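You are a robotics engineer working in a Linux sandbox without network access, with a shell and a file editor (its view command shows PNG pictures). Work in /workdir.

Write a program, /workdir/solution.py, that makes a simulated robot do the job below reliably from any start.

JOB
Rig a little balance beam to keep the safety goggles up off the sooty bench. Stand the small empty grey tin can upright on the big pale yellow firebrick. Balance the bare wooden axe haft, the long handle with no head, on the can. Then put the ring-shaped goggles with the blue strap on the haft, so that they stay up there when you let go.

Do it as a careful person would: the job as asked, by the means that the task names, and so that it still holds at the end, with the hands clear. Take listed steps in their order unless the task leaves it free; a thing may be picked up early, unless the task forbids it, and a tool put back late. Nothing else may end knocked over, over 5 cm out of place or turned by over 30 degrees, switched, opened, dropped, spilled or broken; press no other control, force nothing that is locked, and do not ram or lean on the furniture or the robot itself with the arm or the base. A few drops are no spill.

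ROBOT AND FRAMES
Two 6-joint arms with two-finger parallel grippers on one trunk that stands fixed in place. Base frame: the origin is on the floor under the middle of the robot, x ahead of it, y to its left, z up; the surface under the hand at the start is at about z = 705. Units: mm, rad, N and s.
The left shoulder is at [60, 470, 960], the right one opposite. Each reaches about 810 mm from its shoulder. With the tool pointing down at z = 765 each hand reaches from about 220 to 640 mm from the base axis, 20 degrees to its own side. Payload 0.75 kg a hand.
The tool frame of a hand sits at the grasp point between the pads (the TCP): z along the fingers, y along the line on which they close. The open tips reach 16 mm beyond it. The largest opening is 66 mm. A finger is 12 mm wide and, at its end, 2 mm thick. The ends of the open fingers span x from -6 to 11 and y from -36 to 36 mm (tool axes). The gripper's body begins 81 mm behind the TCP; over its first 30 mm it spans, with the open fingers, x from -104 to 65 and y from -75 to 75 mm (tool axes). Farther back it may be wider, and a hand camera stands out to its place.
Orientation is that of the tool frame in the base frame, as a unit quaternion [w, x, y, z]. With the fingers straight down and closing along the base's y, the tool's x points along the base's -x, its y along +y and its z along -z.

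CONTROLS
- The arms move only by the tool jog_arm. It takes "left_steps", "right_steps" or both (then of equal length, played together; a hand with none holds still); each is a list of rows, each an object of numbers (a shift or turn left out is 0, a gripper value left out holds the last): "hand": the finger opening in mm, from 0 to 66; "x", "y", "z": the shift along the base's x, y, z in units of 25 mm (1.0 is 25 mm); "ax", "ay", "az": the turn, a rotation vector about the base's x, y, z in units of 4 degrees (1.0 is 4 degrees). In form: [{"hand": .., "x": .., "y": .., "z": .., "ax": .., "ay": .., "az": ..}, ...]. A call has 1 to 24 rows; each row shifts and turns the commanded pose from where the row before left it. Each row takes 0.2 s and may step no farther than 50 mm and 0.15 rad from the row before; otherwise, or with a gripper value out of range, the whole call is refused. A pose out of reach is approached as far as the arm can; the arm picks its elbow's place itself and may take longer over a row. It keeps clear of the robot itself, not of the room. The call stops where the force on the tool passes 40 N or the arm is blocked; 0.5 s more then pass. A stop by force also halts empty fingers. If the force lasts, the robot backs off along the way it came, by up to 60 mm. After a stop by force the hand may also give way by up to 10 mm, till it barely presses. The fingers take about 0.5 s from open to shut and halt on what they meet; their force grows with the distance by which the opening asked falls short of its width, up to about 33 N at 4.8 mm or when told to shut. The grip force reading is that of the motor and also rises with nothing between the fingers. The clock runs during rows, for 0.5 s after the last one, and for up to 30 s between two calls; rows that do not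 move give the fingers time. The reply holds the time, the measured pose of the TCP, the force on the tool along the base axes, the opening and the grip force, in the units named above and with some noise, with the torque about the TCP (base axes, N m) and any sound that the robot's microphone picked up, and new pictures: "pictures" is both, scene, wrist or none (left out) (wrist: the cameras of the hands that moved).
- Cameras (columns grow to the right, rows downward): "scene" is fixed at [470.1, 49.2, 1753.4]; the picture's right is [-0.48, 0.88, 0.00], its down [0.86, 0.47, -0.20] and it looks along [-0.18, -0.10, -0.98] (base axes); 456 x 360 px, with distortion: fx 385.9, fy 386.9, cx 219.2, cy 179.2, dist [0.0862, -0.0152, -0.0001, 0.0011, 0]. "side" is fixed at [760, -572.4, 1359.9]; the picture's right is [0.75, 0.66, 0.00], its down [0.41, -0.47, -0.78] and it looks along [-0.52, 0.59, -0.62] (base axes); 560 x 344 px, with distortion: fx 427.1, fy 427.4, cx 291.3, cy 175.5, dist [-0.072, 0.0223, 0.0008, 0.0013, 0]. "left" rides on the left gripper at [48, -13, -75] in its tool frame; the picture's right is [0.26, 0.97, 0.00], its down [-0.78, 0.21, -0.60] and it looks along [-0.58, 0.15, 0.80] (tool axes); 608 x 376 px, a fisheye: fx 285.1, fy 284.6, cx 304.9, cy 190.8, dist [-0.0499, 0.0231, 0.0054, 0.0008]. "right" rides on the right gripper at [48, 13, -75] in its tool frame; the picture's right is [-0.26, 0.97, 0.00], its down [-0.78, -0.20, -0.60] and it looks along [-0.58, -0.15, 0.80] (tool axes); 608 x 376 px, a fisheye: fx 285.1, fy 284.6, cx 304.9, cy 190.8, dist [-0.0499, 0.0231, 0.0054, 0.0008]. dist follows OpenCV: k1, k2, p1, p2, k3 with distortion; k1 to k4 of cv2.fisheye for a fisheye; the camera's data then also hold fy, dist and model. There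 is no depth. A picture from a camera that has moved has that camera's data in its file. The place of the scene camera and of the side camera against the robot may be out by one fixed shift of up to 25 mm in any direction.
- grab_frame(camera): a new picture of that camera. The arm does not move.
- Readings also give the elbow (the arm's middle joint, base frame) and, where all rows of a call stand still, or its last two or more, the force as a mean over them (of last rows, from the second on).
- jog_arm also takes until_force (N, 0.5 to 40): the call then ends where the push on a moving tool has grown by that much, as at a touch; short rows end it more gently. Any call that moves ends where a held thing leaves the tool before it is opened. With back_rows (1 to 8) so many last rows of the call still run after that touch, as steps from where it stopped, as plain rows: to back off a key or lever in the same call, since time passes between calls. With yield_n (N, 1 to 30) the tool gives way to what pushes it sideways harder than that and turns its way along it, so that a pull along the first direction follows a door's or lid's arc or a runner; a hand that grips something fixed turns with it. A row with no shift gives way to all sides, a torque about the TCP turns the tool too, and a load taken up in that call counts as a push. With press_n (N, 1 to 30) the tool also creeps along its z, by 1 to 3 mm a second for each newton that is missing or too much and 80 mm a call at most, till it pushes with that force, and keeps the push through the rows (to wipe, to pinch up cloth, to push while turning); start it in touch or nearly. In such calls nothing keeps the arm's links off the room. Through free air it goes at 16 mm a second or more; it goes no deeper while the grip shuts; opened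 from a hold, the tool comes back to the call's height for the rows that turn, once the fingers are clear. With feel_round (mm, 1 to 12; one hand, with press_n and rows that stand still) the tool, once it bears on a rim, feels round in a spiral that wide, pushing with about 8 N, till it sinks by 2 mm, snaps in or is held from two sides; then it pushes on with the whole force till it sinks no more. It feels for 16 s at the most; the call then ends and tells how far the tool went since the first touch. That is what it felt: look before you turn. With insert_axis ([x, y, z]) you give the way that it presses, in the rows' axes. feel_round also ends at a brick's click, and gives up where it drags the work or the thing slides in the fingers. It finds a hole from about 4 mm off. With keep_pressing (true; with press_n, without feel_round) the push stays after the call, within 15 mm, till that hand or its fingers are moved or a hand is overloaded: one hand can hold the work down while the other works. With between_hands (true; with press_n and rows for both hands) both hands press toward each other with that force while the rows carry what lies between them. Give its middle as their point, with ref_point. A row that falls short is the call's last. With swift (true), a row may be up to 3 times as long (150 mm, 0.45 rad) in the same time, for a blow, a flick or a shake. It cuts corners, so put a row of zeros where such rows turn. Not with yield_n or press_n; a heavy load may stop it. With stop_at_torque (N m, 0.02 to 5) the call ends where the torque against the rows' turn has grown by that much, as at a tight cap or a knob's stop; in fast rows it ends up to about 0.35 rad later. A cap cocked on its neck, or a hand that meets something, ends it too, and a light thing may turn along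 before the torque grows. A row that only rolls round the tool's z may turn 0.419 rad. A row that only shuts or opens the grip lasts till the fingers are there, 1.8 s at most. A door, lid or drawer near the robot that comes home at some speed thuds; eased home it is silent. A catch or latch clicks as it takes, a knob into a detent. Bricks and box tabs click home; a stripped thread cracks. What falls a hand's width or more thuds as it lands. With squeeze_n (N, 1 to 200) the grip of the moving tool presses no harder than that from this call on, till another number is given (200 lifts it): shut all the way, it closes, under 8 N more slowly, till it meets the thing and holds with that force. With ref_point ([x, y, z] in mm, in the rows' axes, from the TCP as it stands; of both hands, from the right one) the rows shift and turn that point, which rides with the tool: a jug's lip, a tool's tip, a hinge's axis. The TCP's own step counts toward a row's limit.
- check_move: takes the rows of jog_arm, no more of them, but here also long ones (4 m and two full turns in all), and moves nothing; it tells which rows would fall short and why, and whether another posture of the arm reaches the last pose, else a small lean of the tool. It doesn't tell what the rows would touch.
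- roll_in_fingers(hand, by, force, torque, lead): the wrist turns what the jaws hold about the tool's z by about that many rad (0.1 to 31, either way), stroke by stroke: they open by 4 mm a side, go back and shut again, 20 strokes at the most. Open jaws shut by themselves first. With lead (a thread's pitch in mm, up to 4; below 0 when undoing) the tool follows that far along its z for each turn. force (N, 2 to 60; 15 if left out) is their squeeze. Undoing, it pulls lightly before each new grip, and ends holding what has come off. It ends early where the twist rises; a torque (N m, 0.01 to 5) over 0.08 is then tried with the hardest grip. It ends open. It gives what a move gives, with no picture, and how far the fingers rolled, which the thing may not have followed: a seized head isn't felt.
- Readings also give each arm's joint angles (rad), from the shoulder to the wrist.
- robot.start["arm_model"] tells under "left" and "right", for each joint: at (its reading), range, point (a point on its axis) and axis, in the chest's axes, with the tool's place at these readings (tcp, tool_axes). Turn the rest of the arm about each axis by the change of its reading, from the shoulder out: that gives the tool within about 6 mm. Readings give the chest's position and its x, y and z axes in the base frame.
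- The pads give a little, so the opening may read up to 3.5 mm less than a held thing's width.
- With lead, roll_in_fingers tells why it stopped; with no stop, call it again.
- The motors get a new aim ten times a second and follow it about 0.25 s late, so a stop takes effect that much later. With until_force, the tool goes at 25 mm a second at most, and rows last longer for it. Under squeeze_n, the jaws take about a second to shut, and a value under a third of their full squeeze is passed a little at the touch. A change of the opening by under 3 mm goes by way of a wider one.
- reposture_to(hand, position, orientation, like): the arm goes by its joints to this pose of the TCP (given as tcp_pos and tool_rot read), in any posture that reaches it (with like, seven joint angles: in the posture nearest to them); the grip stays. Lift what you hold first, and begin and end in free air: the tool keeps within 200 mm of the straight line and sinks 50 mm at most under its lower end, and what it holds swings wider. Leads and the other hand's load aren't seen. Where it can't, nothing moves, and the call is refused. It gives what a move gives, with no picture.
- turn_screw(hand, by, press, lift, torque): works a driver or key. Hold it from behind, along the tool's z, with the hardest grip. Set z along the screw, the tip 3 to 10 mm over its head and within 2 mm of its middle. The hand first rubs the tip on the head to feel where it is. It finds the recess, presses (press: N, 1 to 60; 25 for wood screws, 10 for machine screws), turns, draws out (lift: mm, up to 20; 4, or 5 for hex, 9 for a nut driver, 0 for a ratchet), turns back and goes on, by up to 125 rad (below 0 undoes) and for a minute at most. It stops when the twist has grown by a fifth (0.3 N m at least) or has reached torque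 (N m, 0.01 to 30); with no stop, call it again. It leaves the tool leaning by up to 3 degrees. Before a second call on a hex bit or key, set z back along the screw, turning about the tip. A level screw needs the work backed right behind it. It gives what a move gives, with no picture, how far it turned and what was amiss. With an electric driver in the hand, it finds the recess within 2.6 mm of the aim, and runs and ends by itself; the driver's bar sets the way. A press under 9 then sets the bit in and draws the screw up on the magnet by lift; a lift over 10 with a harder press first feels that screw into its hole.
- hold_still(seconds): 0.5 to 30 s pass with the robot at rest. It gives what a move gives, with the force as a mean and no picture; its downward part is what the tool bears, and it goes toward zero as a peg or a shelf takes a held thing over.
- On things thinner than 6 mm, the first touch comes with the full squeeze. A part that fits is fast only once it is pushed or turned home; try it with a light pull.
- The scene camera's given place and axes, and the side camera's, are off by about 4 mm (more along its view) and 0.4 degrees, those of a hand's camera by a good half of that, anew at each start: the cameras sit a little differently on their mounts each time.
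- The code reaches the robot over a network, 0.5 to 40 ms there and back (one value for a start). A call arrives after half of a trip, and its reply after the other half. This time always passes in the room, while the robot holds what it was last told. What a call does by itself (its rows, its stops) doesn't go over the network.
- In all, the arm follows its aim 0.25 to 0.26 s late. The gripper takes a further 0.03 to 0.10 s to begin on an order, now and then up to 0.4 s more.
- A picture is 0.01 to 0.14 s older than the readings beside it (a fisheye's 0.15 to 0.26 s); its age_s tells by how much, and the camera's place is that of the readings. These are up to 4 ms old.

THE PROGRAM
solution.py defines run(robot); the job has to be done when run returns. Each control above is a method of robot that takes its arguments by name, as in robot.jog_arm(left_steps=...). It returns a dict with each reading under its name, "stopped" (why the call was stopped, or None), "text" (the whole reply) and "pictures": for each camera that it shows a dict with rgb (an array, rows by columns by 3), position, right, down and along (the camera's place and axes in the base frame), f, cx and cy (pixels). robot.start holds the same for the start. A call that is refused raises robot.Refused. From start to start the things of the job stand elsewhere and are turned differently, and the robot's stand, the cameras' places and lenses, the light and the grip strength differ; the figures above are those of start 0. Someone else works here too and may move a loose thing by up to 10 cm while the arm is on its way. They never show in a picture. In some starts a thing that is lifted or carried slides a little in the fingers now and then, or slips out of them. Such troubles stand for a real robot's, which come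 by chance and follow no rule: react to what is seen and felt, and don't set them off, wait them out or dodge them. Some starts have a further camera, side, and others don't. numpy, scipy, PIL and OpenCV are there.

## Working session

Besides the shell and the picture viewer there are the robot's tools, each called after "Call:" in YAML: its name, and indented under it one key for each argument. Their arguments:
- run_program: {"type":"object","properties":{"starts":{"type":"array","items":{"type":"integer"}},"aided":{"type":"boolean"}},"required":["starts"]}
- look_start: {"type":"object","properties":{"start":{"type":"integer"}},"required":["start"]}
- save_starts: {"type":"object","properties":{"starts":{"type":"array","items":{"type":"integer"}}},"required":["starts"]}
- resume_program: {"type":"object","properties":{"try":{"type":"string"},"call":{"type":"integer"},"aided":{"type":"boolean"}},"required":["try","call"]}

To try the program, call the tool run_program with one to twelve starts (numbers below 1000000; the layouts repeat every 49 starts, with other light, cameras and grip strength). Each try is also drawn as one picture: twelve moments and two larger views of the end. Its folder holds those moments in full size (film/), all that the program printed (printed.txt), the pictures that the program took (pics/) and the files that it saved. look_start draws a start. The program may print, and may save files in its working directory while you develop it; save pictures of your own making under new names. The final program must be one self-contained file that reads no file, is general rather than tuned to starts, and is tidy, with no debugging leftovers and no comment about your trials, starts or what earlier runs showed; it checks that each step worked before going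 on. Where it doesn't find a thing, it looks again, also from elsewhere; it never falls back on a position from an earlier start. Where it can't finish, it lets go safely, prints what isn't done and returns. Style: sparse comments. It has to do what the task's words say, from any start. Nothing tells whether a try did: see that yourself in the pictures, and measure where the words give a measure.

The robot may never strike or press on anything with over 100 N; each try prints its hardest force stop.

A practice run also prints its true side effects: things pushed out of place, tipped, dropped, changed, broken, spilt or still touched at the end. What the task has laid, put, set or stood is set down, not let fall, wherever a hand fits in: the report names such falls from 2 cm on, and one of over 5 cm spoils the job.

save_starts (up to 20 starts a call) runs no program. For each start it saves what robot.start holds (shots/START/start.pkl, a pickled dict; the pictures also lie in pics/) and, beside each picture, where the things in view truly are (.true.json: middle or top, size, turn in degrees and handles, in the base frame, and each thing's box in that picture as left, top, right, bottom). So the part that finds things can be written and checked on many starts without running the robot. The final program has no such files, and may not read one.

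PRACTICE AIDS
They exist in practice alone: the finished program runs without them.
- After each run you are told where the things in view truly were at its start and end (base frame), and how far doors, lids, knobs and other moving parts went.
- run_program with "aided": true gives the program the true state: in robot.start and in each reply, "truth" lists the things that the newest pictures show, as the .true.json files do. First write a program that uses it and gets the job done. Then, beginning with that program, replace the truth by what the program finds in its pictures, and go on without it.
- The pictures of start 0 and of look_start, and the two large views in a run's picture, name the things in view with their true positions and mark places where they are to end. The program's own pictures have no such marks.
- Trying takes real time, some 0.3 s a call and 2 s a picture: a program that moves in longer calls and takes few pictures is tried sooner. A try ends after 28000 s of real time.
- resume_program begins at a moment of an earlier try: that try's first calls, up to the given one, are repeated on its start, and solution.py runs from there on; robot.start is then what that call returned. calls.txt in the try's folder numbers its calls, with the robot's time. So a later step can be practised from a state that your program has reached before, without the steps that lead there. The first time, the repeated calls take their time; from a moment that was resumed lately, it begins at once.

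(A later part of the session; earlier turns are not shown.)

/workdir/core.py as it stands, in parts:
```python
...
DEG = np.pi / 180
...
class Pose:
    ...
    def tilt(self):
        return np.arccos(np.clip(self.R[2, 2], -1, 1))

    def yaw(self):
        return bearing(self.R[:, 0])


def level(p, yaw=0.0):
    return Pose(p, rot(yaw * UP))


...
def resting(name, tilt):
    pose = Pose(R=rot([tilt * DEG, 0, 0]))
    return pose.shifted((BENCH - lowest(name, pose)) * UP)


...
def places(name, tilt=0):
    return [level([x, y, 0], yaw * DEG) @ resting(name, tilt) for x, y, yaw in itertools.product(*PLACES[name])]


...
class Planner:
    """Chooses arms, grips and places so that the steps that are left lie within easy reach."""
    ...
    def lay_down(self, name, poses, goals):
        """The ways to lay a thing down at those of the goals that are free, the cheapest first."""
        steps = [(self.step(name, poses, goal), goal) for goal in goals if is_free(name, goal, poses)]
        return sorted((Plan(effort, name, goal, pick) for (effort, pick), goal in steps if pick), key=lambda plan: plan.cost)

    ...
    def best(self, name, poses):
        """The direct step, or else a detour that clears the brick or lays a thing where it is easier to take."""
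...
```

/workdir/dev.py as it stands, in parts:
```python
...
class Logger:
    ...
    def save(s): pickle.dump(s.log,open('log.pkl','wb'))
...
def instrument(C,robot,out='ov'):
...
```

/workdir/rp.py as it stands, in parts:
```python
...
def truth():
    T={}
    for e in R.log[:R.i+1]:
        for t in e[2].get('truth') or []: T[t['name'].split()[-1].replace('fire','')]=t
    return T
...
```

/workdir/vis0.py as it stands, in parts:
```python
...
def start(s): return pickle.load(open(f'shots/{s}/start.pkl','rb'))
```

View /workdir/runs/037_start38/film.png

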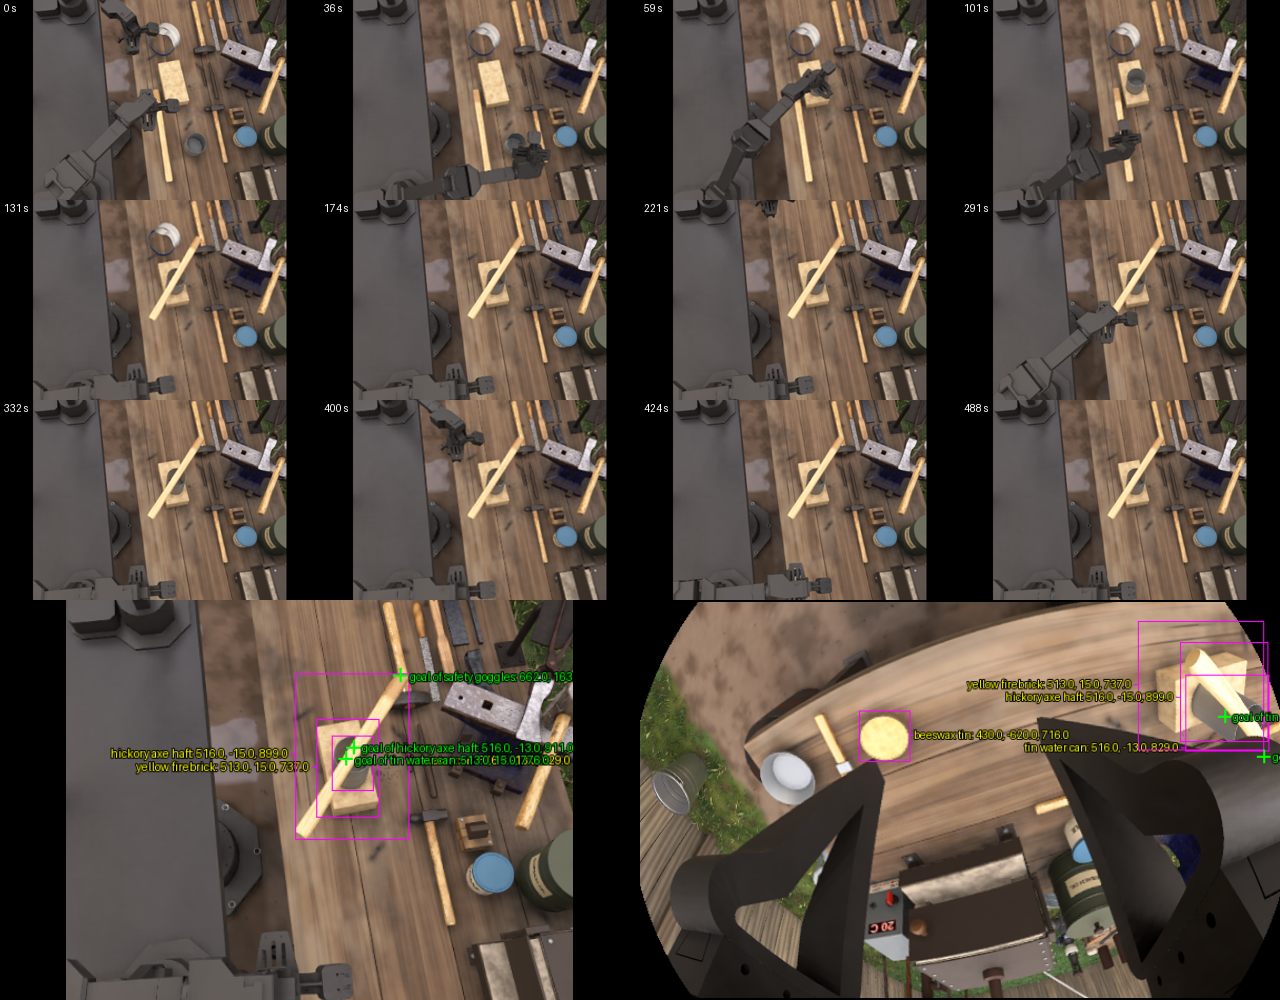

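```bash
cd /workdir; head -40 runs/037_start38/out.txt | cut -c1-220; sed -n 120,140p runs/025_start38/calls.txt | cut -c1-200; cat dropper.py; cat dev.py
```

```text
  2 == survey
  3 l n18 to [ 300  480 1080] miss [-0.   0.5 -6.3] [-0.1  0.2  0.1] F[ 8 -1 -1] w0.0 play[ 6 20  8  8  6  8]
  4   scene b80:0.96 c34:0.80 h180:0.91   b[-1 -1  0] c[1 0 0]t0/0 h[0 1 0]t0/5
  5   side  b70:0.99 c41:0.97 h177:0.93   b[ 0 -1  0] c[0 0 0]t0/0 h[0 2 0]t0/5
  6   left  b8:1.00 c21:0.95 h0:0.00   b[ 0 -1  0] c[0 0 0]t0/0 h[0 2 0]t0/5
  7   right b3:1.00 c0:0.00 h35:0.52   b[ 0 -1  0] c[ 0 -1  0]t0/0 h[0 1 0]t0/5
  7 == find goggles
SEARCH  11 goggles: False  ([34.0, 1037.0, 78.0], 89) 21s
 12 l n3 to [ 330  480 1030] miss [-1.7  2.   3.9] [ 0.2 -0.5 -0.2] F[-14   0  -6] w0.0 play[ 6 20  8  8  6  8]
SEARCH  16 goggles: False  ([34.0, 1037.0, 78.0], 89) 22s
 17 l n8 to [ 330  260 1030] miss [2.4 0.8 1.9] [-0.6 -0.6 -0.5] F[-13  11  -7] w0.0 play[ 6 20  8  8  6  8]
SEARCH  21 goggles: False  ([34.0, 1037.0, 78.0], 89) 21s
 22 l n8 to [ 330   60 1030] miss [0.6 0.4 4.9] [-0.6  0.4  0.2] F[-17  24 -10] w0.0 play[ 6 20  8  8  6  8]
SEARCH  26 goggles: False  ([34.0, 1037.0, 78.0], 89) 19s
 27 l n16 to [ 300  480 1080] miss [ -1.6  -3.  -11.6] [0.9 0.7 0.7] F[ 4 -1 -6] w0.0 play[ 6 20  8  8  6  8]
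 28 r n4 to [ 330 -480 1030] miss [-1.1 -0.1  4.5] [-0.1 -0.6  0.7] F[2 0 7] w56.4 play[ 6 20  8  8  6  8]
SEARCH  32 goggles: False  ([34.0, 1037.0, 78.0], 89) 18s
 33 r n8 to [ 330 -260 1030] miss [ 1.8 -0.5  1.7] [ 1.1 -0.4 -0.4] F[-12 -10  -8] w56.4 play[ 6 20  8  8  6  8]
SEARCH  37 goggles: False  ([34.0, 1037.0, 78.0], 89) 17s
 38 r n8 to [ 330  -60 1030] miss [-0.3 -0.3  4.7] [ 0.4  0.1 -0.1] F[-17 -23 -12] w56.4 play[ 6 20  8  8  6  8]
SEARCH  42 goggles: False  ([34.0, 1037.0, 78.0], 89) 17s
 43 r n16 to [ 300 -480 1080] miss [  0.9   2.7 -12. ] [-0.9  0.9 -0.5] F[  1   2 -10] w56.4 play[ 6 20  8  8  6  8]
Trouble: goggles not found
 43 == survey
 44   scene b79:0.96 c33:0.81 h180:0.89   b[-2 -2  0] c[ 0 -1  0]t0/0 h[0 1 0]t0/5
 45   side  b69:0.99 c40:0.97 h173:0.97   b[-2 -2  0] c[-1 -1  0]t0/0 h[-1  2  1]t0/5
 46   left  b8:1.00 c25:0.91 h1:1.00   b[-2 -2  0] c[-1 -1  0]t0/0 h[0 2 1]t0/5
 47   right b1:0.00 c0:0.00 h38:0.42   b[ 1 -2  0] c[ 2 -1  0]t0/0 h[2 1 1]t0/5
 47 == find goggles
SEARCH  51 goggles: False  ([34.0, 1037.0, 78.0], 89) 21s
 52 l n3 to [ 330  480 1030] miss [-3.4  1.9  8.6] [ 0.  -1.4 -0.1] F[-12   1  -5] w0.0 play[ 6 20  8  8  6  8]
SEARCH  56 goggles: False  ([34.0, 1037.0, 78.0], 89) 19s
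 57 l n8 to [ 330  260 1030] miss [3.3 2.4 2. ] [-0.6 -0.5 -0.3] F[-12   9  -7] w0.0 play[ 6 20  8  8  6  8]
SEARCH  61 goggles: False  ([34.0, 1037.0, 78.0], 89) 18s
 62 l n8 to [ 330   60 1030] miss [-0.9 -1.1  6. ] [-0.6  0.4  0.2] F[-17  24 -10] w0.0 play[ 6 20  8  8  6  8]
SEARCH  66 goggles: False  ([34.0, 1037.0, 78.0], 89) 18s
 67 l n16 to [ 300  480 1080] miss [ -0.5  -2.7 -11.8] [1.2 0.7 0.4] F[ 3 -1 -7] w0.0 play[ 6 20  8  8  6  8]
 68 r n3 to [ 330 -480 1030] miss [-4.5 -4.5 10.5] [-1.1 -1.7  0. ] F[-13  -2  -6] w56.4 play[ 6 20  8  8  6  8]
SEARCH  72 goggles: False  ([34.0, 1037.0, 78.0], 89) 18s
 73 r n8 to [ 330 -260 1030] miss [2.7 0.7 1.8] [ 1.  -0.4  0.2] F[-12 -10  -8] w56.4 play[ 6 20  8  8  6  8]
120 151.4 s jog_arm
121 151.4 s grab_frame
122 153.9 s jog_arm
123 153.9 s grab_frame
124 155.0 s grab_frame
125 155.4 s grab_frame
126 161.7 s jog_arm
127 163.4 s jog_arm
128 166.9 s hold_still
129 167.0 s grab_frame
130 167.0 s grab_frame
131 168.3 s jog_arm
import sys; sys.path.insert(0,'/workdir')
import traceback,numpy as np
import core, dev
class Stop(BaseException): pass
def make(choose,halt=True,count=4,span=(0.15,0.9)):
  def run(robot):
    sys.stdout=open('out.txt','w')
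    robot=dev.Logger(robot);dev.instrument(core,robot)
    seed=int(abs(robot.start['left_tcp_pos'][0])*10+abs(robot.start['right_tcp_pos'][1])*1000);rng=np.random.default_rng(seed)
    what=choose(rng);st=dict(left=count,armed=False)
    carry,jog=core.Job.carry,core.Rig.jog
    def carry2(J,name,side,choice):
        st['armed']=name==what and st['left']>0
        try: return carry(J,name,side,choice)
        finally: st['armed']=False
    def jog2(J,side,rows,**k):
        if st['armed'] and len(rows)>10:
            st['armed']=False;st['left']-=1;j=max(1,int(len(rows)*rng.uniform(*span))-2);w=min(66,J.arms[side].width+12)
            rows=rows[:j]+[dict(r,hand=w) for r in rows[j:j+2]]
            for i in range(0,len(rows),24): r=robot.jog_arm(**{side+'_steps':rows[i:i+24]})
            p=r[side+'_tcp_pos'];robot.hold_still(seconds=3);robot.grab_frame(camera='scene');robot.grab_frame(camera='side')
            T=robot.truth;print('DROP',len(robot.log)-1,what,np.int32(p),*[f"{n[0]}{np.int32(T[n]['centre'])}t{T[n]['tilt']}" for n in core.THINGS[1:] if n==what or T[n]['centre'][2]>800 or T[n]['tilt']>20])
            bad=any(T[n]['tilt']>45 and n!='haft' or T[n]['centre'][2]<700 for n in core.THINGS[1:])
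            if halt and bad: robot.jog_arm(**{side+'_steps':[{'hand':0},{}]});raise Stop
            return jog(J,side,[{'hand':0},{},{}])
        return jog(J,side,rows,**k)
    core.Job.carry,core.Rig.jog=carry2,jog2
    if halt:
        step=core.Job.do_step
        def step2(J,name):
            if not st['left'] or core.THINGS.index(name)>core.THINGS.index(what): raise Stop
            return step(J,name)
        core.Job.do_step=step2
    try: core.run(robot)
    except Stop: pass
    except Exception: print(traceback.format_exc())
    finally:
        robot.save();sys.stdout.close();sys.stdout=sys.__stdout__;print(''.join(l for l in open('out.txt') if l.startswith(('Not','DROP','Trace')) or l.startswith('Trouble') and 'slipped' not in l)[-700:])
  return run
import pickle,time,os,cv2,numpy as np
class Logger:
    def __init__(s,robot):
        s._r=robot;s.start=robot.start;s.Refused=robot.Refused;s.log=[('start',{},robot.start)];s.truth={}
        s.see(robot.start)
    def see(s,o):
        for t in o.get('truth') or []: s.truth[t['name'].split()[-1].replace('fire','')]=t
    def __getattr__(s,n):
        f=getattr(s._r,n)
        def g(**k):
            o=f(**k);s.log.append((n,k,o));s.see(o);return o
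        return g
    def note(s,*a): s.log.append(('note',a,{}))
    def save(s): pickle.dump(s.log,open('log.pkl','wb'))
class Replay:
    class Refused(Exception): pass
        s.log=[e for e in pickle.load(open(path,'rb')) if e[0]!='note'];s.start=s.log[0][2];s.i=0
    def __getattr__(s,n):
        def g(**k):
            s.i+=1
            if s.i>=len(s.log) or s.log[s.i][0]!=n: raise SystemExit(f'replay diverged at {s.i}')
            return s.log[s.i][2]
        return g
def overlay(C,W,pic,scale=1):
    im=cv2.resize(np.uint8(pic.rgb[...,::-1]),None,fx=scale,fy=scale,interpolation=cv2.INTER_CUBIC)
    names=[n for n in C.THINGS if n in W.base]
    if names:
        uv,nn,col,D,blur,own=W.trace(pic,names,W.fronts(pic,names))
        for u,k in zip(uv,own): cv2.circle(im,tuple(np.int32(((u+.5)*scale-.5)*16)),12,{'brick':(0,0,255),'can':(0,255,0),'haft':(255,0,255),'goggles':(0,128,255)}[names[k]],-1,cv2.LINE_AA,4)
    return im
def instrument(C,robot,out='ov'):
    os.makedirs(out,exist_ok=True);np.set_printoptions(suppress=True,precision=1,linewidth=200)
    N=lambda:len(robot.log)-1
    fit=C.World.fit;last={}
    def fit2(W,pic,names):
        r=fit(W,pic,names);last.update(r);return r
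    C.World.fit=fit2
    def errs(W):
        o=''
        for n in C.THINGS:
            if n in W.base and n in robot.truth:
                p=W.pose(n);t=robot.truth[n];c=p([0,0,{'brick':32,'can':60,'haft':11,'goggles':37.5}[n]])
                o+=f" {n[0]}{'*' if W.holder[n] else ''}{np.round(c-t['centre'],0).astype(int)}"+(f"t{np.degrees(p.tilt()):.0f}/{t['tilt']}" if n!='brick' else '')
        return o
    obs=C.World.observe
    def obs2(W,pic,*a,**k):
        last.clear();r=obs(W,pic,*a,**k)
        print(f'{N():3d}   {pic.name:5s}',' '.join(f'{n[0]}{v[0]}:{v[1]:.2f}' for n,v in last.items()),'MISSING '+str(r[1]) if r[1] else '',errs(W))
        im=overlay(C,W,pic);cv2.putText(im,f'{N()} {pic.name}',(5,20),0,0.6,(0,255,255),2);cv2.imwrite(f'{out}/{N():03d}_{pic.name}.jpg',im)
        return r
    C.World.observe=obs2
    sea=C.World.search
    def sea2(W,pics,name,*a,**k):
        t=time.time();r=sea(W,pics,name,*a,**k);T=robot.truth.get(name)
        print(f'SEARCH {N():3d} {name}:',r,errs(W) if r else '',T and (T['centre'],T['tilt']),f'{time.time()-t:.0f}s');return r
    C.World.search=sea2
    fol=C.Rig.follow
    def fol2(R,side,poses,*a,**k):
        try:
            r=fol(R,side,poses,*a,**k)
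            if not r: print('STOP',robot.log[-1][2]['stopped'])
            return r
        finally:
            t=R.world.hand(side).twist_to(poses[-1]);A=R.arms[side]
            print(f'{N():3d} {side[0]} n{len(poses)} to {np.round(poses[-1].p).astype(int)} miss {t[:3]} {np.degrees(t[3:])} F{np.round(next(e[2] for e in robot.log[::-1] if side+'_contact_force' in e[2])[side+'_contact_force']).astype(int)} w{A.width} play{np.round(1000*A.play).astype(int)}')
    C.Rig.follow=fol2
    best=C.Planner.best
    def best2(P,name,poses):
        t=time.time();r=best(P,name,poses);k=r.pick
        print('PLAN',r.name,f'c{r.cost:.1f}',f'ASIDE{r.choice.p}{np.degrees(r.choice.yaw()):.0f}' if isinstance(r.choice,C.Pose) else r.choice and round(r.choice,2),k and f'{k.side} lean {np.degrees(np.arccos(-k.grip.pose.R[2,2])):.0f} at {k.grip.pose.p} op {k.grip.opening}',f'{time.time()-t:.0f}s')
        return r
    C.Planner.best=best2
    ref=C.World.refit
    def ref2(W,pic,name,names,before,result):
        r=ref(W,pic,name,names,before,result)
        if r[0] is not before: print('REFIT',name,pic.name,np.round(result[name],2).tolist(),np.round(r[1][name],2).tolist())
        last.update(r[1]);return r
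    C.World.refit=ref2
    for m in [m for m in vars(C.Job) if m in('pick_up','set_down','carry','put_back','seat_goggles','survey','find','let_go','watch','ease_grip','grasp')]+['fingers']:
        def wrap(f,m):
            def g(J,*a,**k):
                print(f'{N():3d} == {m}',*[x for x in a if isinstance(x,(str,int))],flush=True);r=f(J,*a,**k)
                if m=='watch': print('WATCH',r)
                if m=='ease_grip':
                    g=J.world.pose('goggles');h=J.world.pose('haft');n=h.inv()(g(C.NOTCH))
                    print('SIT',abs(r)<0.105,f'roll {np.degrees(g.R[2,0]):.1f} notch {n} true tilt',robot.truth.get('goggles',{}).get('tilt'))
                if m=='fingers': print('       width',J.arms[a[0]].width)
                return r
            return g
        setattr(C.Job,m,wrap(getattr(C.Job,m),m))
    fm=C.Job.find_mouth
    def fm2(J,pictures):
        def prof(frame,ev,arg):
            if ev=='return' and frame.f_code.co_name=='find_mouth': print('MOUTH',np.round(frame.f_locals['views'],2).tolist(),J.world.pose('can').R[:,2])
        sm=C.sample;st=[]
        def sm2(im,uv): r=sm(im,uv);st.append(round(float(r[...,0].std()),3));return r
        C.sample=sm2;import sys;sys.setprofile(prof)
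        try: fm(J,pictures)
        finally: sys.setprofile(None);C.sample=sm;print('MOUTH std',st)
    C.Job.find_mouth=fm2
```

Call:
resume_program:
  try: "025_start37"
  call: 170
  aided: true

```text
start 37: the program ran to its end; ended at 393 s after 104 calls; force stops 1, the hardest at 41 N; side effects: none; picture: runs/038_start37/film.png
truly, at the start (base frame, mm): tin water can middle [465.0, -290.0, 765.0], turned -150.0 degrees; yellow firebrick middle [465.0, -43.0, 737.0], turned 93.0 degrees; hickory axe haft middle [371.0, -230.0, 716.0], turned -90.0 degrees; safety goggles middle [465.0, 242.0, 742.0], turned -116.0 degrees; ball-pein hammer middle [650.0, -267.0, 717.0], turned 90.0 degrees
truly, at the end (base frame, mm): tin water can middle [464.0, -43.0, 829.0], turned -66.0 degrees; yellow firebrick middle [465.0, -43.0, 737.0], turned 93.0 degrees; hickory axe haft middle [463.0, -44.0, 899.0], turned -112.0 degrees; safety goggles middle [457.0, -60.0, 937.0], turned 159.0 degrees; beeswax tin middle [380.0, -620.0, 716.0], turned -90.0 degrees; vice jaw middle [202.0, 740.0, 775.0], slid to 0.0 (shut 0.0, open 80.0); outside callipers middle [428.0, 668.0, 709.0], turned 90.0 degrees; calliper leg middle [450.0, 636.0, 707.0], turned to 0.0 degrees (shut 0.0, open 60.0); wax brush middle [372.0, -716.0, 711.0], turned -5.0 degrees
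truly, parts that move: vice jaw slides from 0 (shut) to 80 (open) mm: 0 at the start, 0 to 0 on the way, 0 at the end; calliper leg turns from 0 (shut) to 60 (open) degrees: 0 at the start, 0 to 0 on the way, 0 at the end; forge door turns from 0 (shut) to 100 (open) degrees: 0 at the start, 0 to 0 on the way, 0 at the end
PLAN goggles c1.3 -1.57 left lean 35 at [  0. -59.  60.] op 66 0s
```

View /workdir/runs/038_start37/film.png

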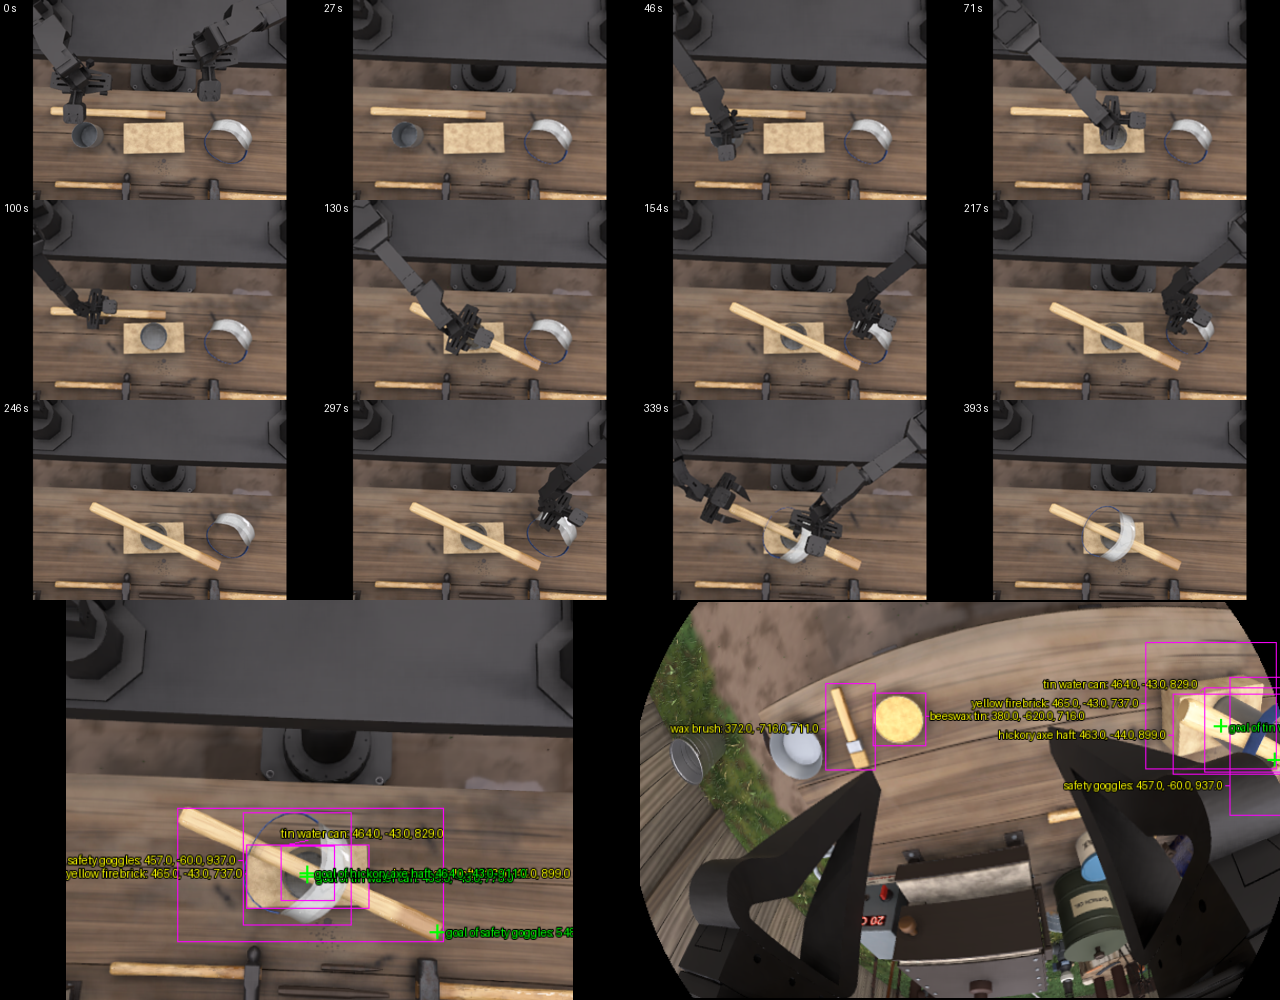

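```bash
cd /workdir; head -60 runs/038_start37/out.txt | cut -c1-200; grep -n STOP runs/038_start37/out.txt; cat t35.py
```

```text
  2 == survey
  3 l n11 to [ 300  480 1080] miss [-2.9  1.3  0.7] [ 1.3 -1.5  0. ] F[-10  -1  -8] w0.1 play[ 6 20  8  8  6  8]
  4   scene b114:1.00 c52:0.90 h248:0.80   b[0 0 0] c[0 0 0]t0/0 h[0 1 0]t0/5
  5   side  b80:0.99 c27:0.97 h171:0.94   b[ 0 -1  0] c[0 0 0]t0/0 h[0 1 0]t0/5
  6   left  b17:1.00 c33:1.00 h26:0.98   b[ 0 -1  0] c[0 0 0]t0/0 h[0 1 0]t0/5
  7   right b12:1.00 c27:0.85 h69:0.39   b[ 0 -1  0] c[0 0 0]t0/0 h[0 1 0]t0/5
  7 == find goggles
SEARCH  11 goggles: True  b[ 0 -1  0] c[0 0 0]t0/0 h[0 1 0]t0/5 g[ 1 -1 -1]t0/1 ([442.0, 251.0, 742.0], 1) 26s
 12   scene b112:1.00 c52:0.90 h249:0.81 g185:0.89   b[ 0 -1  0] c[0 0 0]t0/0 h[0 1 0]t0/5 g[ 1  0 -8]t0/1
 13   side  b80:0.99 c37:0.98 h174:0.95 g131:0.88   b[ 0 -1  0] c[0 0 0]t0/0 h[0 1 0]t0/5 g[ 1 -1 -1]t1/1
 14   left  b18:1.00 c32:1.00 h16:0.90 g167:0.94   b[ 0 -1  0] c[0 0 0]t0/0 h[0 1 0]t0/5 g[ 1 -1 -1]t0/1
 15   right b13:1.00 c30:0.97 h71:0.44 g27:0.63   b[ 0 -1  0] c[ 0 -1  0]t0/0 h[1 0 0]t0/5 g[ 1 -1 -1]t0/1
PLAN goggles c1.3 -1.57 left lean 35 at [  0. -59.  60.] op 66 0s
 15 == pick_up goggles
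 15 == fingers left 66
       width 66.0
 17 l n13 to [367 242 851] miss [ 5.1 -2.9  4.6] [-2.8  0.1 -0.2] F[-7 11  2] w66.0 play[ 6 20  8  8  6  8]
 18   left  b0:0.00 c0:0.00 h0:0.00 g101:0.95   b[ 0 -1  0] c[ 0 -1  0]t0/0 h[1 0 0]t0/5 g[ 1 -1 -1]t0/1
 19   scene b113:1.00 c52:0.89 h249:0.81 g147:0.86   b[ 0 -1  0] c[ 0 -1  0]t0/0 h[1 0 0]t0/5 g[ 1 -1 -1]t0/1
 20   side  b80:0.99 c37:0.96 h174:0.97 g120:0.86   b[ 0 -1  0] c[ 0 -1  0]t0/0 h[1 0 0]t0/5 g[ 1 -1 -1]t0/1
 21 l n7 to [385 269 805] miss [-0.9 -3.4  1.2] [ 0.2 -0.5 -0. ] F[ 2 -4  6] w66.0 play[ 6 20  8  8  6  8]
 22 l n1 to [385 269 805] miss [ 1.1  2.1 -0.4] [-0.1  0.3 -0. ] F[-2  4  3] w66.0 play[ 4 19  7  7  4  6]
 23 l n1 to [385 269 805] miss [ 2.  -0.9  2.6] [ 0.2 -0.5 -0. ] F[ 7 -9 -6] w66.0 play[ 3 19  5  5  3  4]
 24 l n1 to [385 269 805] miss [-0.6  0.2 -0.5] [-0.1  0.1 -0.1] F[-1  3 -8] w66.0 play[ 3 19  4  4  2  4]
 25   left  b0:0.00 c0:0.00 h0:0.00 g116:0.95   b[ 0 -1  0] c[ 0 -1  0]t0/0 h[1 0 0]t0/5 g[ 1 -1 -1]t0/1
 26 l n6 to [393 281 763] miss [-0.5  0.8 -1.6] [ 0.3 -0.  -0.1] F[ 2 -4  5] w66.0 play[ 3 19  4  4  2  4]
 27 l n1 to [393 281 763] miss [0.2 0.3 0.6] [-0.1  0.1  0.4] F[1 1 4] w66.0 play[ 3 19  4  3  2  3]
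 28   left  b0:0.00 c0:0.00 h0:0.00 g119:0.87   b[ 0 -1  0] c[ 0 -1  0]t0/0 h[1 0 0]t0/5 g[ 0 -1 -1]t0/1
 29 l n1 to [392 281 764] miss [ 2.3 -1.6  1.4] [-0.1 -0.1 -0.1] F[-8  9  4] w66.0 play[ 3 19  7  3  3  5]
 30 l n1 to [392 281 764] miss [ 0.6 -0.2  0.2] [-0.1 -0.2  0.1] F[-8  8  3] w66.0 play[ 3 19  7  3  3  4]
 30 == grasp goggles left 42 25
 30 == fingers left 0
       width 43.9
 32   left  b0:0.00 c0:0.00 h0:0.00 g115:0.95   b[ 1 -1  0] c[ 1 -1  0]t0/0 h[1 0 0]t0/5 g*[ 1 -1 -1]t2/1
 33 l n5 to [391 281 789] miss [-0.8  0.8 -1.2] [0.2 0.2 0.1] F[  9 -10 -11] w43.9 play[ 3 19  7  3  3  4]
 34   left  b0:0.00 c0:0.00 h0:0.00 g112:0.96   b[ 1 -1  0] c[ 1 -1  0]t0/0 h[1 0 0]t0/5 g*[ 3  0 -1]t1/1
 35   scene b113:1.00 c52:0.90 h249:0.81 g115:0.86   b[ 1 -1  0] c[ 1 -1  0]t0/0 h[1 0 0]t0/5 g*[ 2 -1 -1]t1/1
 36   side  b80:0.99 c37:0.97 h173:0.94 g94:0.92   b[ 1 -1  0] c[ 1 -1  0]t0/0 h[1 0 0]t0/5 g*[ 2 -2 -1]t1/1
 36 == carry goggles left
 37 l n15 to [ 391  280 1013] miss [-4.5  4.1  0.8] [-0.1 -0.1  0. ] F[  1   0 -10] w43.3 play[ 3 19  7  3  3  4]
 38   left  b0:0.00 c0:0.00 h0:0.00 g112:0.89   b[ 1 -1  0] c[ 1 -1  0]t0/0 h[1 0 0]t0/5 g*[ 0 -1 -2]t3/4
 40 l n24 to [ 477   -4 1013] miss [-0.3 -0.5 11.6] [-0.5 -1.7 -0.4] F[-17  22  -8] w43.3 play[ 3 19  7  3  3  4]
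 41   left  b9:0.91 c0:0.00 h63:0.86 g109:0.82   b[ 1 -1  0] c[ 1 -1  0]t0/0 h[1 0 0]t0/5 g*[ 3  0 -1]t10/10
 42 l n2 to [477  -4 988] miss [0.2 1.4 8.1] [-0.2 -0.7  0.1] F[ 16 -22   3] w43.3 play[ 3 19  7  3  3  4]
 43   left  b12:0.99 c0:0.00 h63:0.83 g111:0.84   b[ 1 -1  0] c[ 1 -1  0]t0/0 h[1 0 0]t0/5 g*[ 3  0 -3]t10/10
 44   scene b27:1.00 c11:0.89 h156:0.83 g115:0.69   b[ 1 -2  0] c[ 1 -1  0]t0/0 h[1 0 0]t0/5 g*[ 1 -1 -2]t10/10
 45   side  b74:0.99 c29:0.96 h131:0.91 g152:0.90   b[ 1 -2  0] c[ 1 -1  0]t0/0 h[1 0 0]t0/5 g*[ 1 -1 -3]t10/10
 45 == seat_goggles left
 45 == watch left
 45 == fingers right 66
       width 66.0
 47 r n15 to [ 393 -210  976] miss [ 2.6 -0.1  8.3] [ 0.2 -1.3 -0.2] F[-11  -5  -1] w66.0 play[ 6 20  8  8  6  8]
WATCH ['right', 'left']
 48   right b42:0.98 c109:0.92 h142:0.80 g125:0.66   b[ 1 -2  0] c[ 1 -1  0]t0/0 h[1 0 0]t0/5 g*[ 2 -1  0]t10/10
 49   left  b12:0.99 c0:0.00 h63:0.82 g111:0.83   b[ 1 -2  0] c[ 1 -1  0]t0/0 h[1 0 1]t0/5 g*[ 2 -1 -1]t10/10
 50   scene b26:1.00 c11:0.79 h136:0.81 g115:0.69   b[ 1 -2  0] c[ 1 -1  0]t0/0 h[1 0 1]t0/5 g*[ 2 -1 -1]t10/10
 51   side  b75:0.99 c27:0.99 h100:0.90 g155:0.93   b[ 1 -2  0] c[ 1 -1  0]t0/0 h[1 0 1]t0/5 g*[ 2 -1 -1]t10/10
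 52 l n4 to [476  -3 966] miss [ 0.3 -0.8 -9.1] [ 0.6  0.4 -0.2] F[-16  20  -6] w43.3 play[ 3 19  7  3  3  4]
 53 l n1 to [476  -3 966] miss [-0.1 -0.   0.8] [-0.2 -0.2  0.2] F[-14  19  -3] w43.3 play[ 3 17  7  3  5  3]
 54   right b41:0.99 c87:0.92 h133:0.79 g138:0.60   b[ 1 -2  0] c[ 1 -1  0]t0/0 h[1 0 1]t0/5 g*[ 2 -1  0]t10/10
import sys,time
from core import *
from t10 import rig_for
rng=np.random.default_rng(int(sys.argv[1]));tilt0=int(sys.argv[3])
for it in range(int(sys.argv[2])):
    s=int(rng.integers(49));rig=rig_for(s);poses=rig.obstacles()
    for n in ('can','haft'):
        while True:
            pl=Planner(rig.arms).best(n,poses);poses[pl.name]=goal_on(pl.name,poses,pl.choice)
            if not isinstance(pl.choice,Pose): break
    while True:
        g=level([rng.uniform(320,580),rng.uniform(0,480),0],rng.uniform(0,6.3))@resting('goggles',tilt0)
        if clearance(g(SOLIDS['goggles'].points),{k:poses[k] for k in('brick','can','vice')})>3: break
    poses['goggles']=g;d=lambda g:f'{g.p[:2].astype(int)}y{np.degrees(g.yaw()):.0f}t{np.degrees(g.tilt()):.0f}';o=f'{s:2d} {d(g)}';t0=time.time()
    for _ in range(7):
        P=Planner(rig.arms);pl=P.best('goggles',poses);k=pl.pick
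        if not k: o+=' NO WAY';break
        g=goal_on('goggles',poses,pl.choice);A=rig.arms[k.side];a,b=poses['goggles']@k.grip.pose,g@k.grip.pose;ln=lambda h:np.degrees(np.arccos(-h.R[2,2]))
        o+=f' |{k.side[0]} c{pl.cost:.0f} l{ln(a):.0f}/{ln(b):.0f} rm{A.room(a):.0f}/{A.room(b):.0f} f{'/'.join('%.0f'%min(99,clearance(A.points(h,40),{n:poses[n] for n in ('deck','anvil','tools')})) for h in (a,b))} {d(g) if g is pl.choice else "DONE"}'
        if g is not pl.choice: break
        poses['goggles']=g if abs(g.tilt()-106*DEG)>.01 else level([*g.p[:2],0],g.yaw())@resting('goggles',90)
    print(o,f'{time.time()-t0:.0f}s',flush=True)
```

```bash
cd /workdir; cat > flipper.py <<'EOF'
import sys; sys.path.insert(0,'/workdir')
import traceback,numpy as np
import core, dev
from core import *
def run(robot):
    sys.stdout=open('out.txt','w')
    robot=dev.Logger(robot)
    seed=int(abs(robot.start['left_tcp_pos'][0])*10+abs(robot.start['right_tcp_pos'][1])*1000);rng=np.random.default_rng(seed)
    st=dict(done=False,n=0);best=core.Planner.best
    def best2(P,name,poses):
        if name=='goggles' and not st['done']:
            t=poses[name].tilt()/DEG;st['n']+=1
            if t>125 or st['n']>7:
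                st['done']=True;T=robot.truth['goggles'];print('SETUP done',len(robot.log)-1,T['centre'],T['tilt'],np.degrees(poses[name].yaw()).round())
            else:
                if t<55:
                    opts=P.lay_down(name,poses,places(name,90));good=[]
                    for o in opts[:25]:
                        nxt=P.lay_down(name,{**poses,name:o.choice},[g for g in places(name,206) if np.allclose(g.p[:2],o.choice.p[:2])])
                        if nxt: good.append((o.cost+nxt[0].cost,o))
                    if good: return min(good,key=lambda g:g[0])[1]
                else:
                    goals=[level([rng.uniform(340,560),rng.uniform(150,470),0],rng.uniform(0,6.3))@resting(name,206) for _ in range(150)]
                    opts=P.lay_down(name,poses,goals)
                    if opts: return opts[rng.integers(min(8,len(opts)))]
                print('SETUP no way');st['done']=True
        return best(P,name,poses)
    core.Planner.best=best2
    dev.instrument(core,robot)
    try: core.run(robot)
    except Exception: print(traceback.format_exc())
    finally:
        robot.save();sys.stdout.close();sys.stdout=sys.__stdout__;print(''.join(l for l in open('out.txt') if l.startswith(('Not','SETUP','Trace','Trouble','STOP','PLAN gog')))[-1100:])
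EOF
cat > solution.py <<'EOF'
import sys; sys.path.insert(0,'/workdir')
from flipper import run
EOF
```

```text
(no output)
```

Call:
run_program:
  starts: [53,54,55,56]
  aided: true

```text
start 53: the program ran to its end; ended at 623 s after 401 calls; force stops 0; side effects: none; picture: runs/039_start53/film.png
truly, at the start (base frame, mm): tin water can middle [488.0, -281.0, 765.0], turned 83.0 degrees; yellow firebrick middle [503.0, -92.0, 737.0], turned 102.0 degrees; hickory axe haft middle [339.0, -289.0, 716.0], turned -83.0 degrees; safety goggles middle [429.0, 181.0, 742.0], turned 88.0 degrees; centre punch middle [635.0, 0.0, 711.0], turned 0.0 degrees; cross-pein hammer middle [665.0, 290.0, 721.0], turned -90.0 degrees; round hot punch middle [680.0, -35.0, 714.0], turned 0.0 degrees; ball-pein hammer middle [650.0, -317.0, 717.0], turned 90.0 degrees
truly, at the end (base frame, mm): tin water can middle [498.0, -64.0, 829.0], turned 56.0 degrees; yellow firebrick middle [503.0, -92.0, 737.0], turned 102.0 degrees; hickory axe haft middle [498.0, -64.0, 899.0], turned -120.0 degrees; safety goggles middle [487.0, -84.0, 937.0], turned 151.0 degrees; vice jaw middle [202.0, 690.0, 775.0], slid to 0.0 (shut 0.0, open 80.0); beeswax tin middle [380.0, -670.0, 716.0], turned -90.0 degrees; outside callipers middle [428.0, 618.0, 709.0], turned 90.0 degrees; calliper leg middle [450.0, 586.0, 707.0], turned to 0.0 degrees (shut 0.0, open 60.0); vice screw bar middle [127.0, 690.0, 751.0], turned to 0.0 degrees (shut 0.0, open 200.0)
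truly, parts that move: vice jaw slides from 0 (shut) to 80 (open) mm: 0 at the start, 0 to 0 on the way, 0 at the end; calliper leg turns from 0 (shut) to 60 (open) degrees: 0 at the start, 0 to 0 on the way, 0 at the end; vice screw bar turns from 0 (shut) to 200 (open) degrees: 0 at the start, 0 to 0 on the way, 0 at the end; forge door turns from 0 (shut) to 100 (open) degrees: 0 at the start, 0 to 0 on the way, 0 at the end
Trouble: can moved
PLAN goggles c5.8 ASIDE[400.  250.  785.3]150 left lean 30 at [-80.  12.  36.] op 40 10s
PLAN goggles c5.9 ASIDE[360.3 175.1 758.4]-59 left lean 152 at [80. 12. 31.] op 40 3s
SETUP done 226 [368.0, 188.0, 724.0] 154 -58.0
PLAN goggles c13.9 ASIDE[400.  250.  785.3]0 left lean 152 at [80. 12. 31.] op 40 2s
PLAN goggles c8.9 ASIDE[400. 250. 705.]90 left lean 30 at [-80.  12.  36.] op 40 6s
PLAN goggles c2.6 1.57 left lean 50 at [  0. -59.  60.] op 66 0s

start 54: the program ran to its end; ended at 685 s after 460 calls; force stops 2, the hardest at 40 N; side effects: none; picture: runs/039_start54/film.png
truly, at the start (base frame, mm): tin water can middle [509.0, -300.0, 765.0], turned 93.0 degrees; yellow firebrick middle [497.0, -59.0, 737.0], turned 84.0 degrees; hickory axe haft middle [324.0, 197.0, 716.0], turned 84.0 degrees; safety goggles middle [483.0, 297.0, 742.0], turned -87.0 degrees; centre punch middle [635.0, 50.0, 711.0], turned 0.0 degrees; cross-pein hammer middle [665.0, 340.0, 721.0], turned -90.0 degrees; round hot punch middle [680.0, 15.0, 714.0], turned 0.0 degrees
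truly, at the end (base frame, mm): tin water can middle [504.0, -1.0, 829.0], turned 168.0 degrees; yellow firebrick middle [497.0, -59.0, 737.0], turned 84.0 degrees; hickory axe haft middle [505.0, 2.0, 899.0], turned -128.0 degrees; safety goggles middle [491.0, -15.0, 937.0], turned 143.0 degrees; beeswax tin middle [380.0, -620.0, 716.0], turned -90.0 degrees; vice jaw middle [202.0, 740.0, 775.0], slid to 0.0 (shut 0.0, open 80.0); outside callipers middle [428.0, 669.0, 709.0], turned 90.0 degrees; calliper leg middle [450.0, 636.0, 707.0], turned to 0.0 degrees (shut 0.0, open 60.0)
truly, parts that move: vice jaw slides from 0 (shut) to 80 (open) mm: 0 at the start, 0 to 0 on the way, 0 at the end; calliper leg turns from 0 (shut) to 60 (open) degrees: 0 at the start, 0 to 0 on the way, 0 at the end; forge door turns from 0 (shut) to 100 (open) degrees: 0 at the start, 0 to 0 on the way, 0 at the end; bench grinder switch turns from -7 (shut) to 7 (open) degrees: -7 at the start, -7 to -7 on the way, -7 at the end
PLAN goggles c10.2 ASIDE[400.  250.  785.3]150 left lean 35 at [-80.  12.  36.] op 40 11s
STOP stopped in row 16 (left hand): the force on the tool passed its limit at 40 N (the readings are from after the stop); the commanded pose is now the measured one
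STOP stopped in row 2 (left hand): the force on the tool passed its limit at 40 N (the readings are from after the stop); the commanded pose is now the measured one
PLAN goggles c5.5 ASIDE[423.1 325.9 758.4]-64 left lean 152 at [80. 12. 31.] op 40 4s
SETUP done 276 [442.0, 333.0, 724.0] 154 -64.0
PLAN goggles c12.8 ASIDE[400.  250.  785.3]0 left lean 152 at [80. 12. 31.] op 40 3s
PLAN goggles c8.1 ASIDE[400. 250. 705.]90 left lean 40 at [-80.  12.  36.] op 40 10s
PLAN goggles c1.4 -1.57 left lean 40 at [  0. -59.  60.] op 66 0s

start 55: the program ran to its end; ended at 583 s after 380 calls; force stops 0; side effects: none; picture: runs/039_start55/film.png
truly, at the start (base frame, mm): tin water can middle [504.0, -344.0, 765.0], turned -103.0 degrees; yellow firebrick middle [550.0, 0.0, 737.0], turned -90.0 degrees; hickory axe haft middle [421.0, -230.0, 716.0], turned -90.0 degrees; safety goggles middle [529.0, 350.0, 742.0], turned -142.0 degrees
truly, at the end (base frame, mm): tin water can middle [550.0, -28.0, 829.0], turned -171.0 degrees; yellow firebrick middle [550.0, 0.0, 737.0], turned -90.0 degrees; hickory axe haft middle [548.0, -28.0, 899.0], turned -120.0 degrees; safety goggles middle [539.0, -44.0, 937.0], turned 151.0 degrees; vice jaw middle [252.0, 740.0, 775.0], slid to 0.0 (shut 0.0, open 80.0); beeswax tin middle [430.0, -620.0, 716.0], turned -90.0 degrees
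truly, parts that move: vice jaw slides from 0 (shut) to 80 (open) mm: 0 at the start, 0 to 0 on the way, 0 at the end; vice screw bar turns from 0 (shut) to 200 (open) degrees: 0 at the start, 0 to 0 on the way, 0 at the end; forge door turns from 0 (shut) to 100 (open) degrees: 0 at the start, 0 to 0 on the way, 0 at the end; calliper leg turns from 0 (shut) to 60 (open) degrees: 0 at the start, 0 to 0 on the way, 0 at the end
PLAN goggles c6.9 ASIDE[400.  250.  785.3]150 left lean 30 at [80. 12. 36.] op 40 10s
PLAN goggles c5.3 ASIDE[361.8 230.9 758.4]-50 left lean 152 at [80. 12. 31.] op 40 2s
SETUP done 215 [379.0, 244.0, 724.0] 154 -50.0
PLAN goggles c14.0 ASIDE[400.  250.  785.3]0 left lean 152 at [80. 12. 31.] op 40 2s
PLAN goggles c9.0 ASIDE[400. 250. 705.]90 left lean 30 at [-80.  12.  36.] op 40 6s
PLAN goggles c2.6 1.57 left lean 50 at [  0. -59.  60.] op 66 0s

start 56: the program ran to its end; ended at 652 s after 420 calls; force stops 0; side effects: none; picture: runs/039_start56/film.png
truly, at the start (base frame, mm): tin water can middle [474.0, -337.0, 765.0], turned -2.0 degrees; yellow firebrick middle [494.0, -61.0, 737.0], turned 95.0 degrees; hickory axe haft middle [310.0, -235.0, 716.0], turned -90.0 degrees; safety goggles middle [481.0, 223.0, 742.0], turned -62.0 degrees; centre punch middle [635.0, 50.0, 711.0], turned 0.0 degrees; beeswax tin middle [380.0, -620.0, 716.0], turned -90.0 degrees; round hot punch middle [680.0, 15.0, 714.0], turned 0.0 degrees
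truly, at the end (base frame, mm): tin water can middle [495.0, -60.0, 829.0], turned 25.0 degrees; yellow firebrick middle [494.0, -61.0, 737.0], turned 95.0 degrees; hickory axe haft middle [494.0, -62.0, 899.0], turned -123.0 degrees; safety goggles middle [489.0, -77.0, 937.0], turned 151.0 degrees; beeswax tin middle [380.0, -620.0, 716.0], turned -90.0 degrees; vice jaw middle [202.0, 740.0, 775.0], slid to 0.0 (shut 0.0, open 80.0); outside callipers middle [428.0, 668.0, 709.0], turned 90.0 degrees; wax brush middle [372.0, -716.0, 711.0], turned -5.0 degrees; calliper leg middle [450.0, 636.0, 707.0], turned to 0.0 degrees (shut 0.0, open 60.0)
truly, parts that move: vice jaw slides from 0 (shut) to 80 (open) mm: 0 at the start, 0 to 0 on the way, 0 at the end; calliper leg turns from 0 (shut) to 60 (open) degrees: 0 at the start, 0 to 0 on the way, 0 at the end; forge door turns from 0 (shut) to 100 (open) degrees: 0 at the start, 0 to 0 on the way, 0 at the end
PLAN goggles c5.3 ASIDE[400. 250. 705.]30 left lean 0 at [  0. -59.  60.] op 66 2s
PLAN goggles c5.8 ASIDE[400.  250.  785.3]150 left lean 30 at [80. 12. 36.] op 40 12s
PLAN goggles c5.7 ASIDE[457.  316.5 758.4]-44 left lean 152 at [80. 12. 31.] op 40 3s
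SETUP done 252 [475.0, 324.0, 724.0] 154 -44.0
PLAN goggles c13.6 ASIDE[400.  250.  785.3]0 left lean 152 at [80. 12. 31.] op 40 2s
PLAN goggles c8.6 ASIDE[400. 250. 705.]90 left lean 30 at [-80.  12.  36.] op 40 5s
PLAN goggles c2.2 1.57 left lean 50 at [  0. -59.  60.] op 66 0s
```

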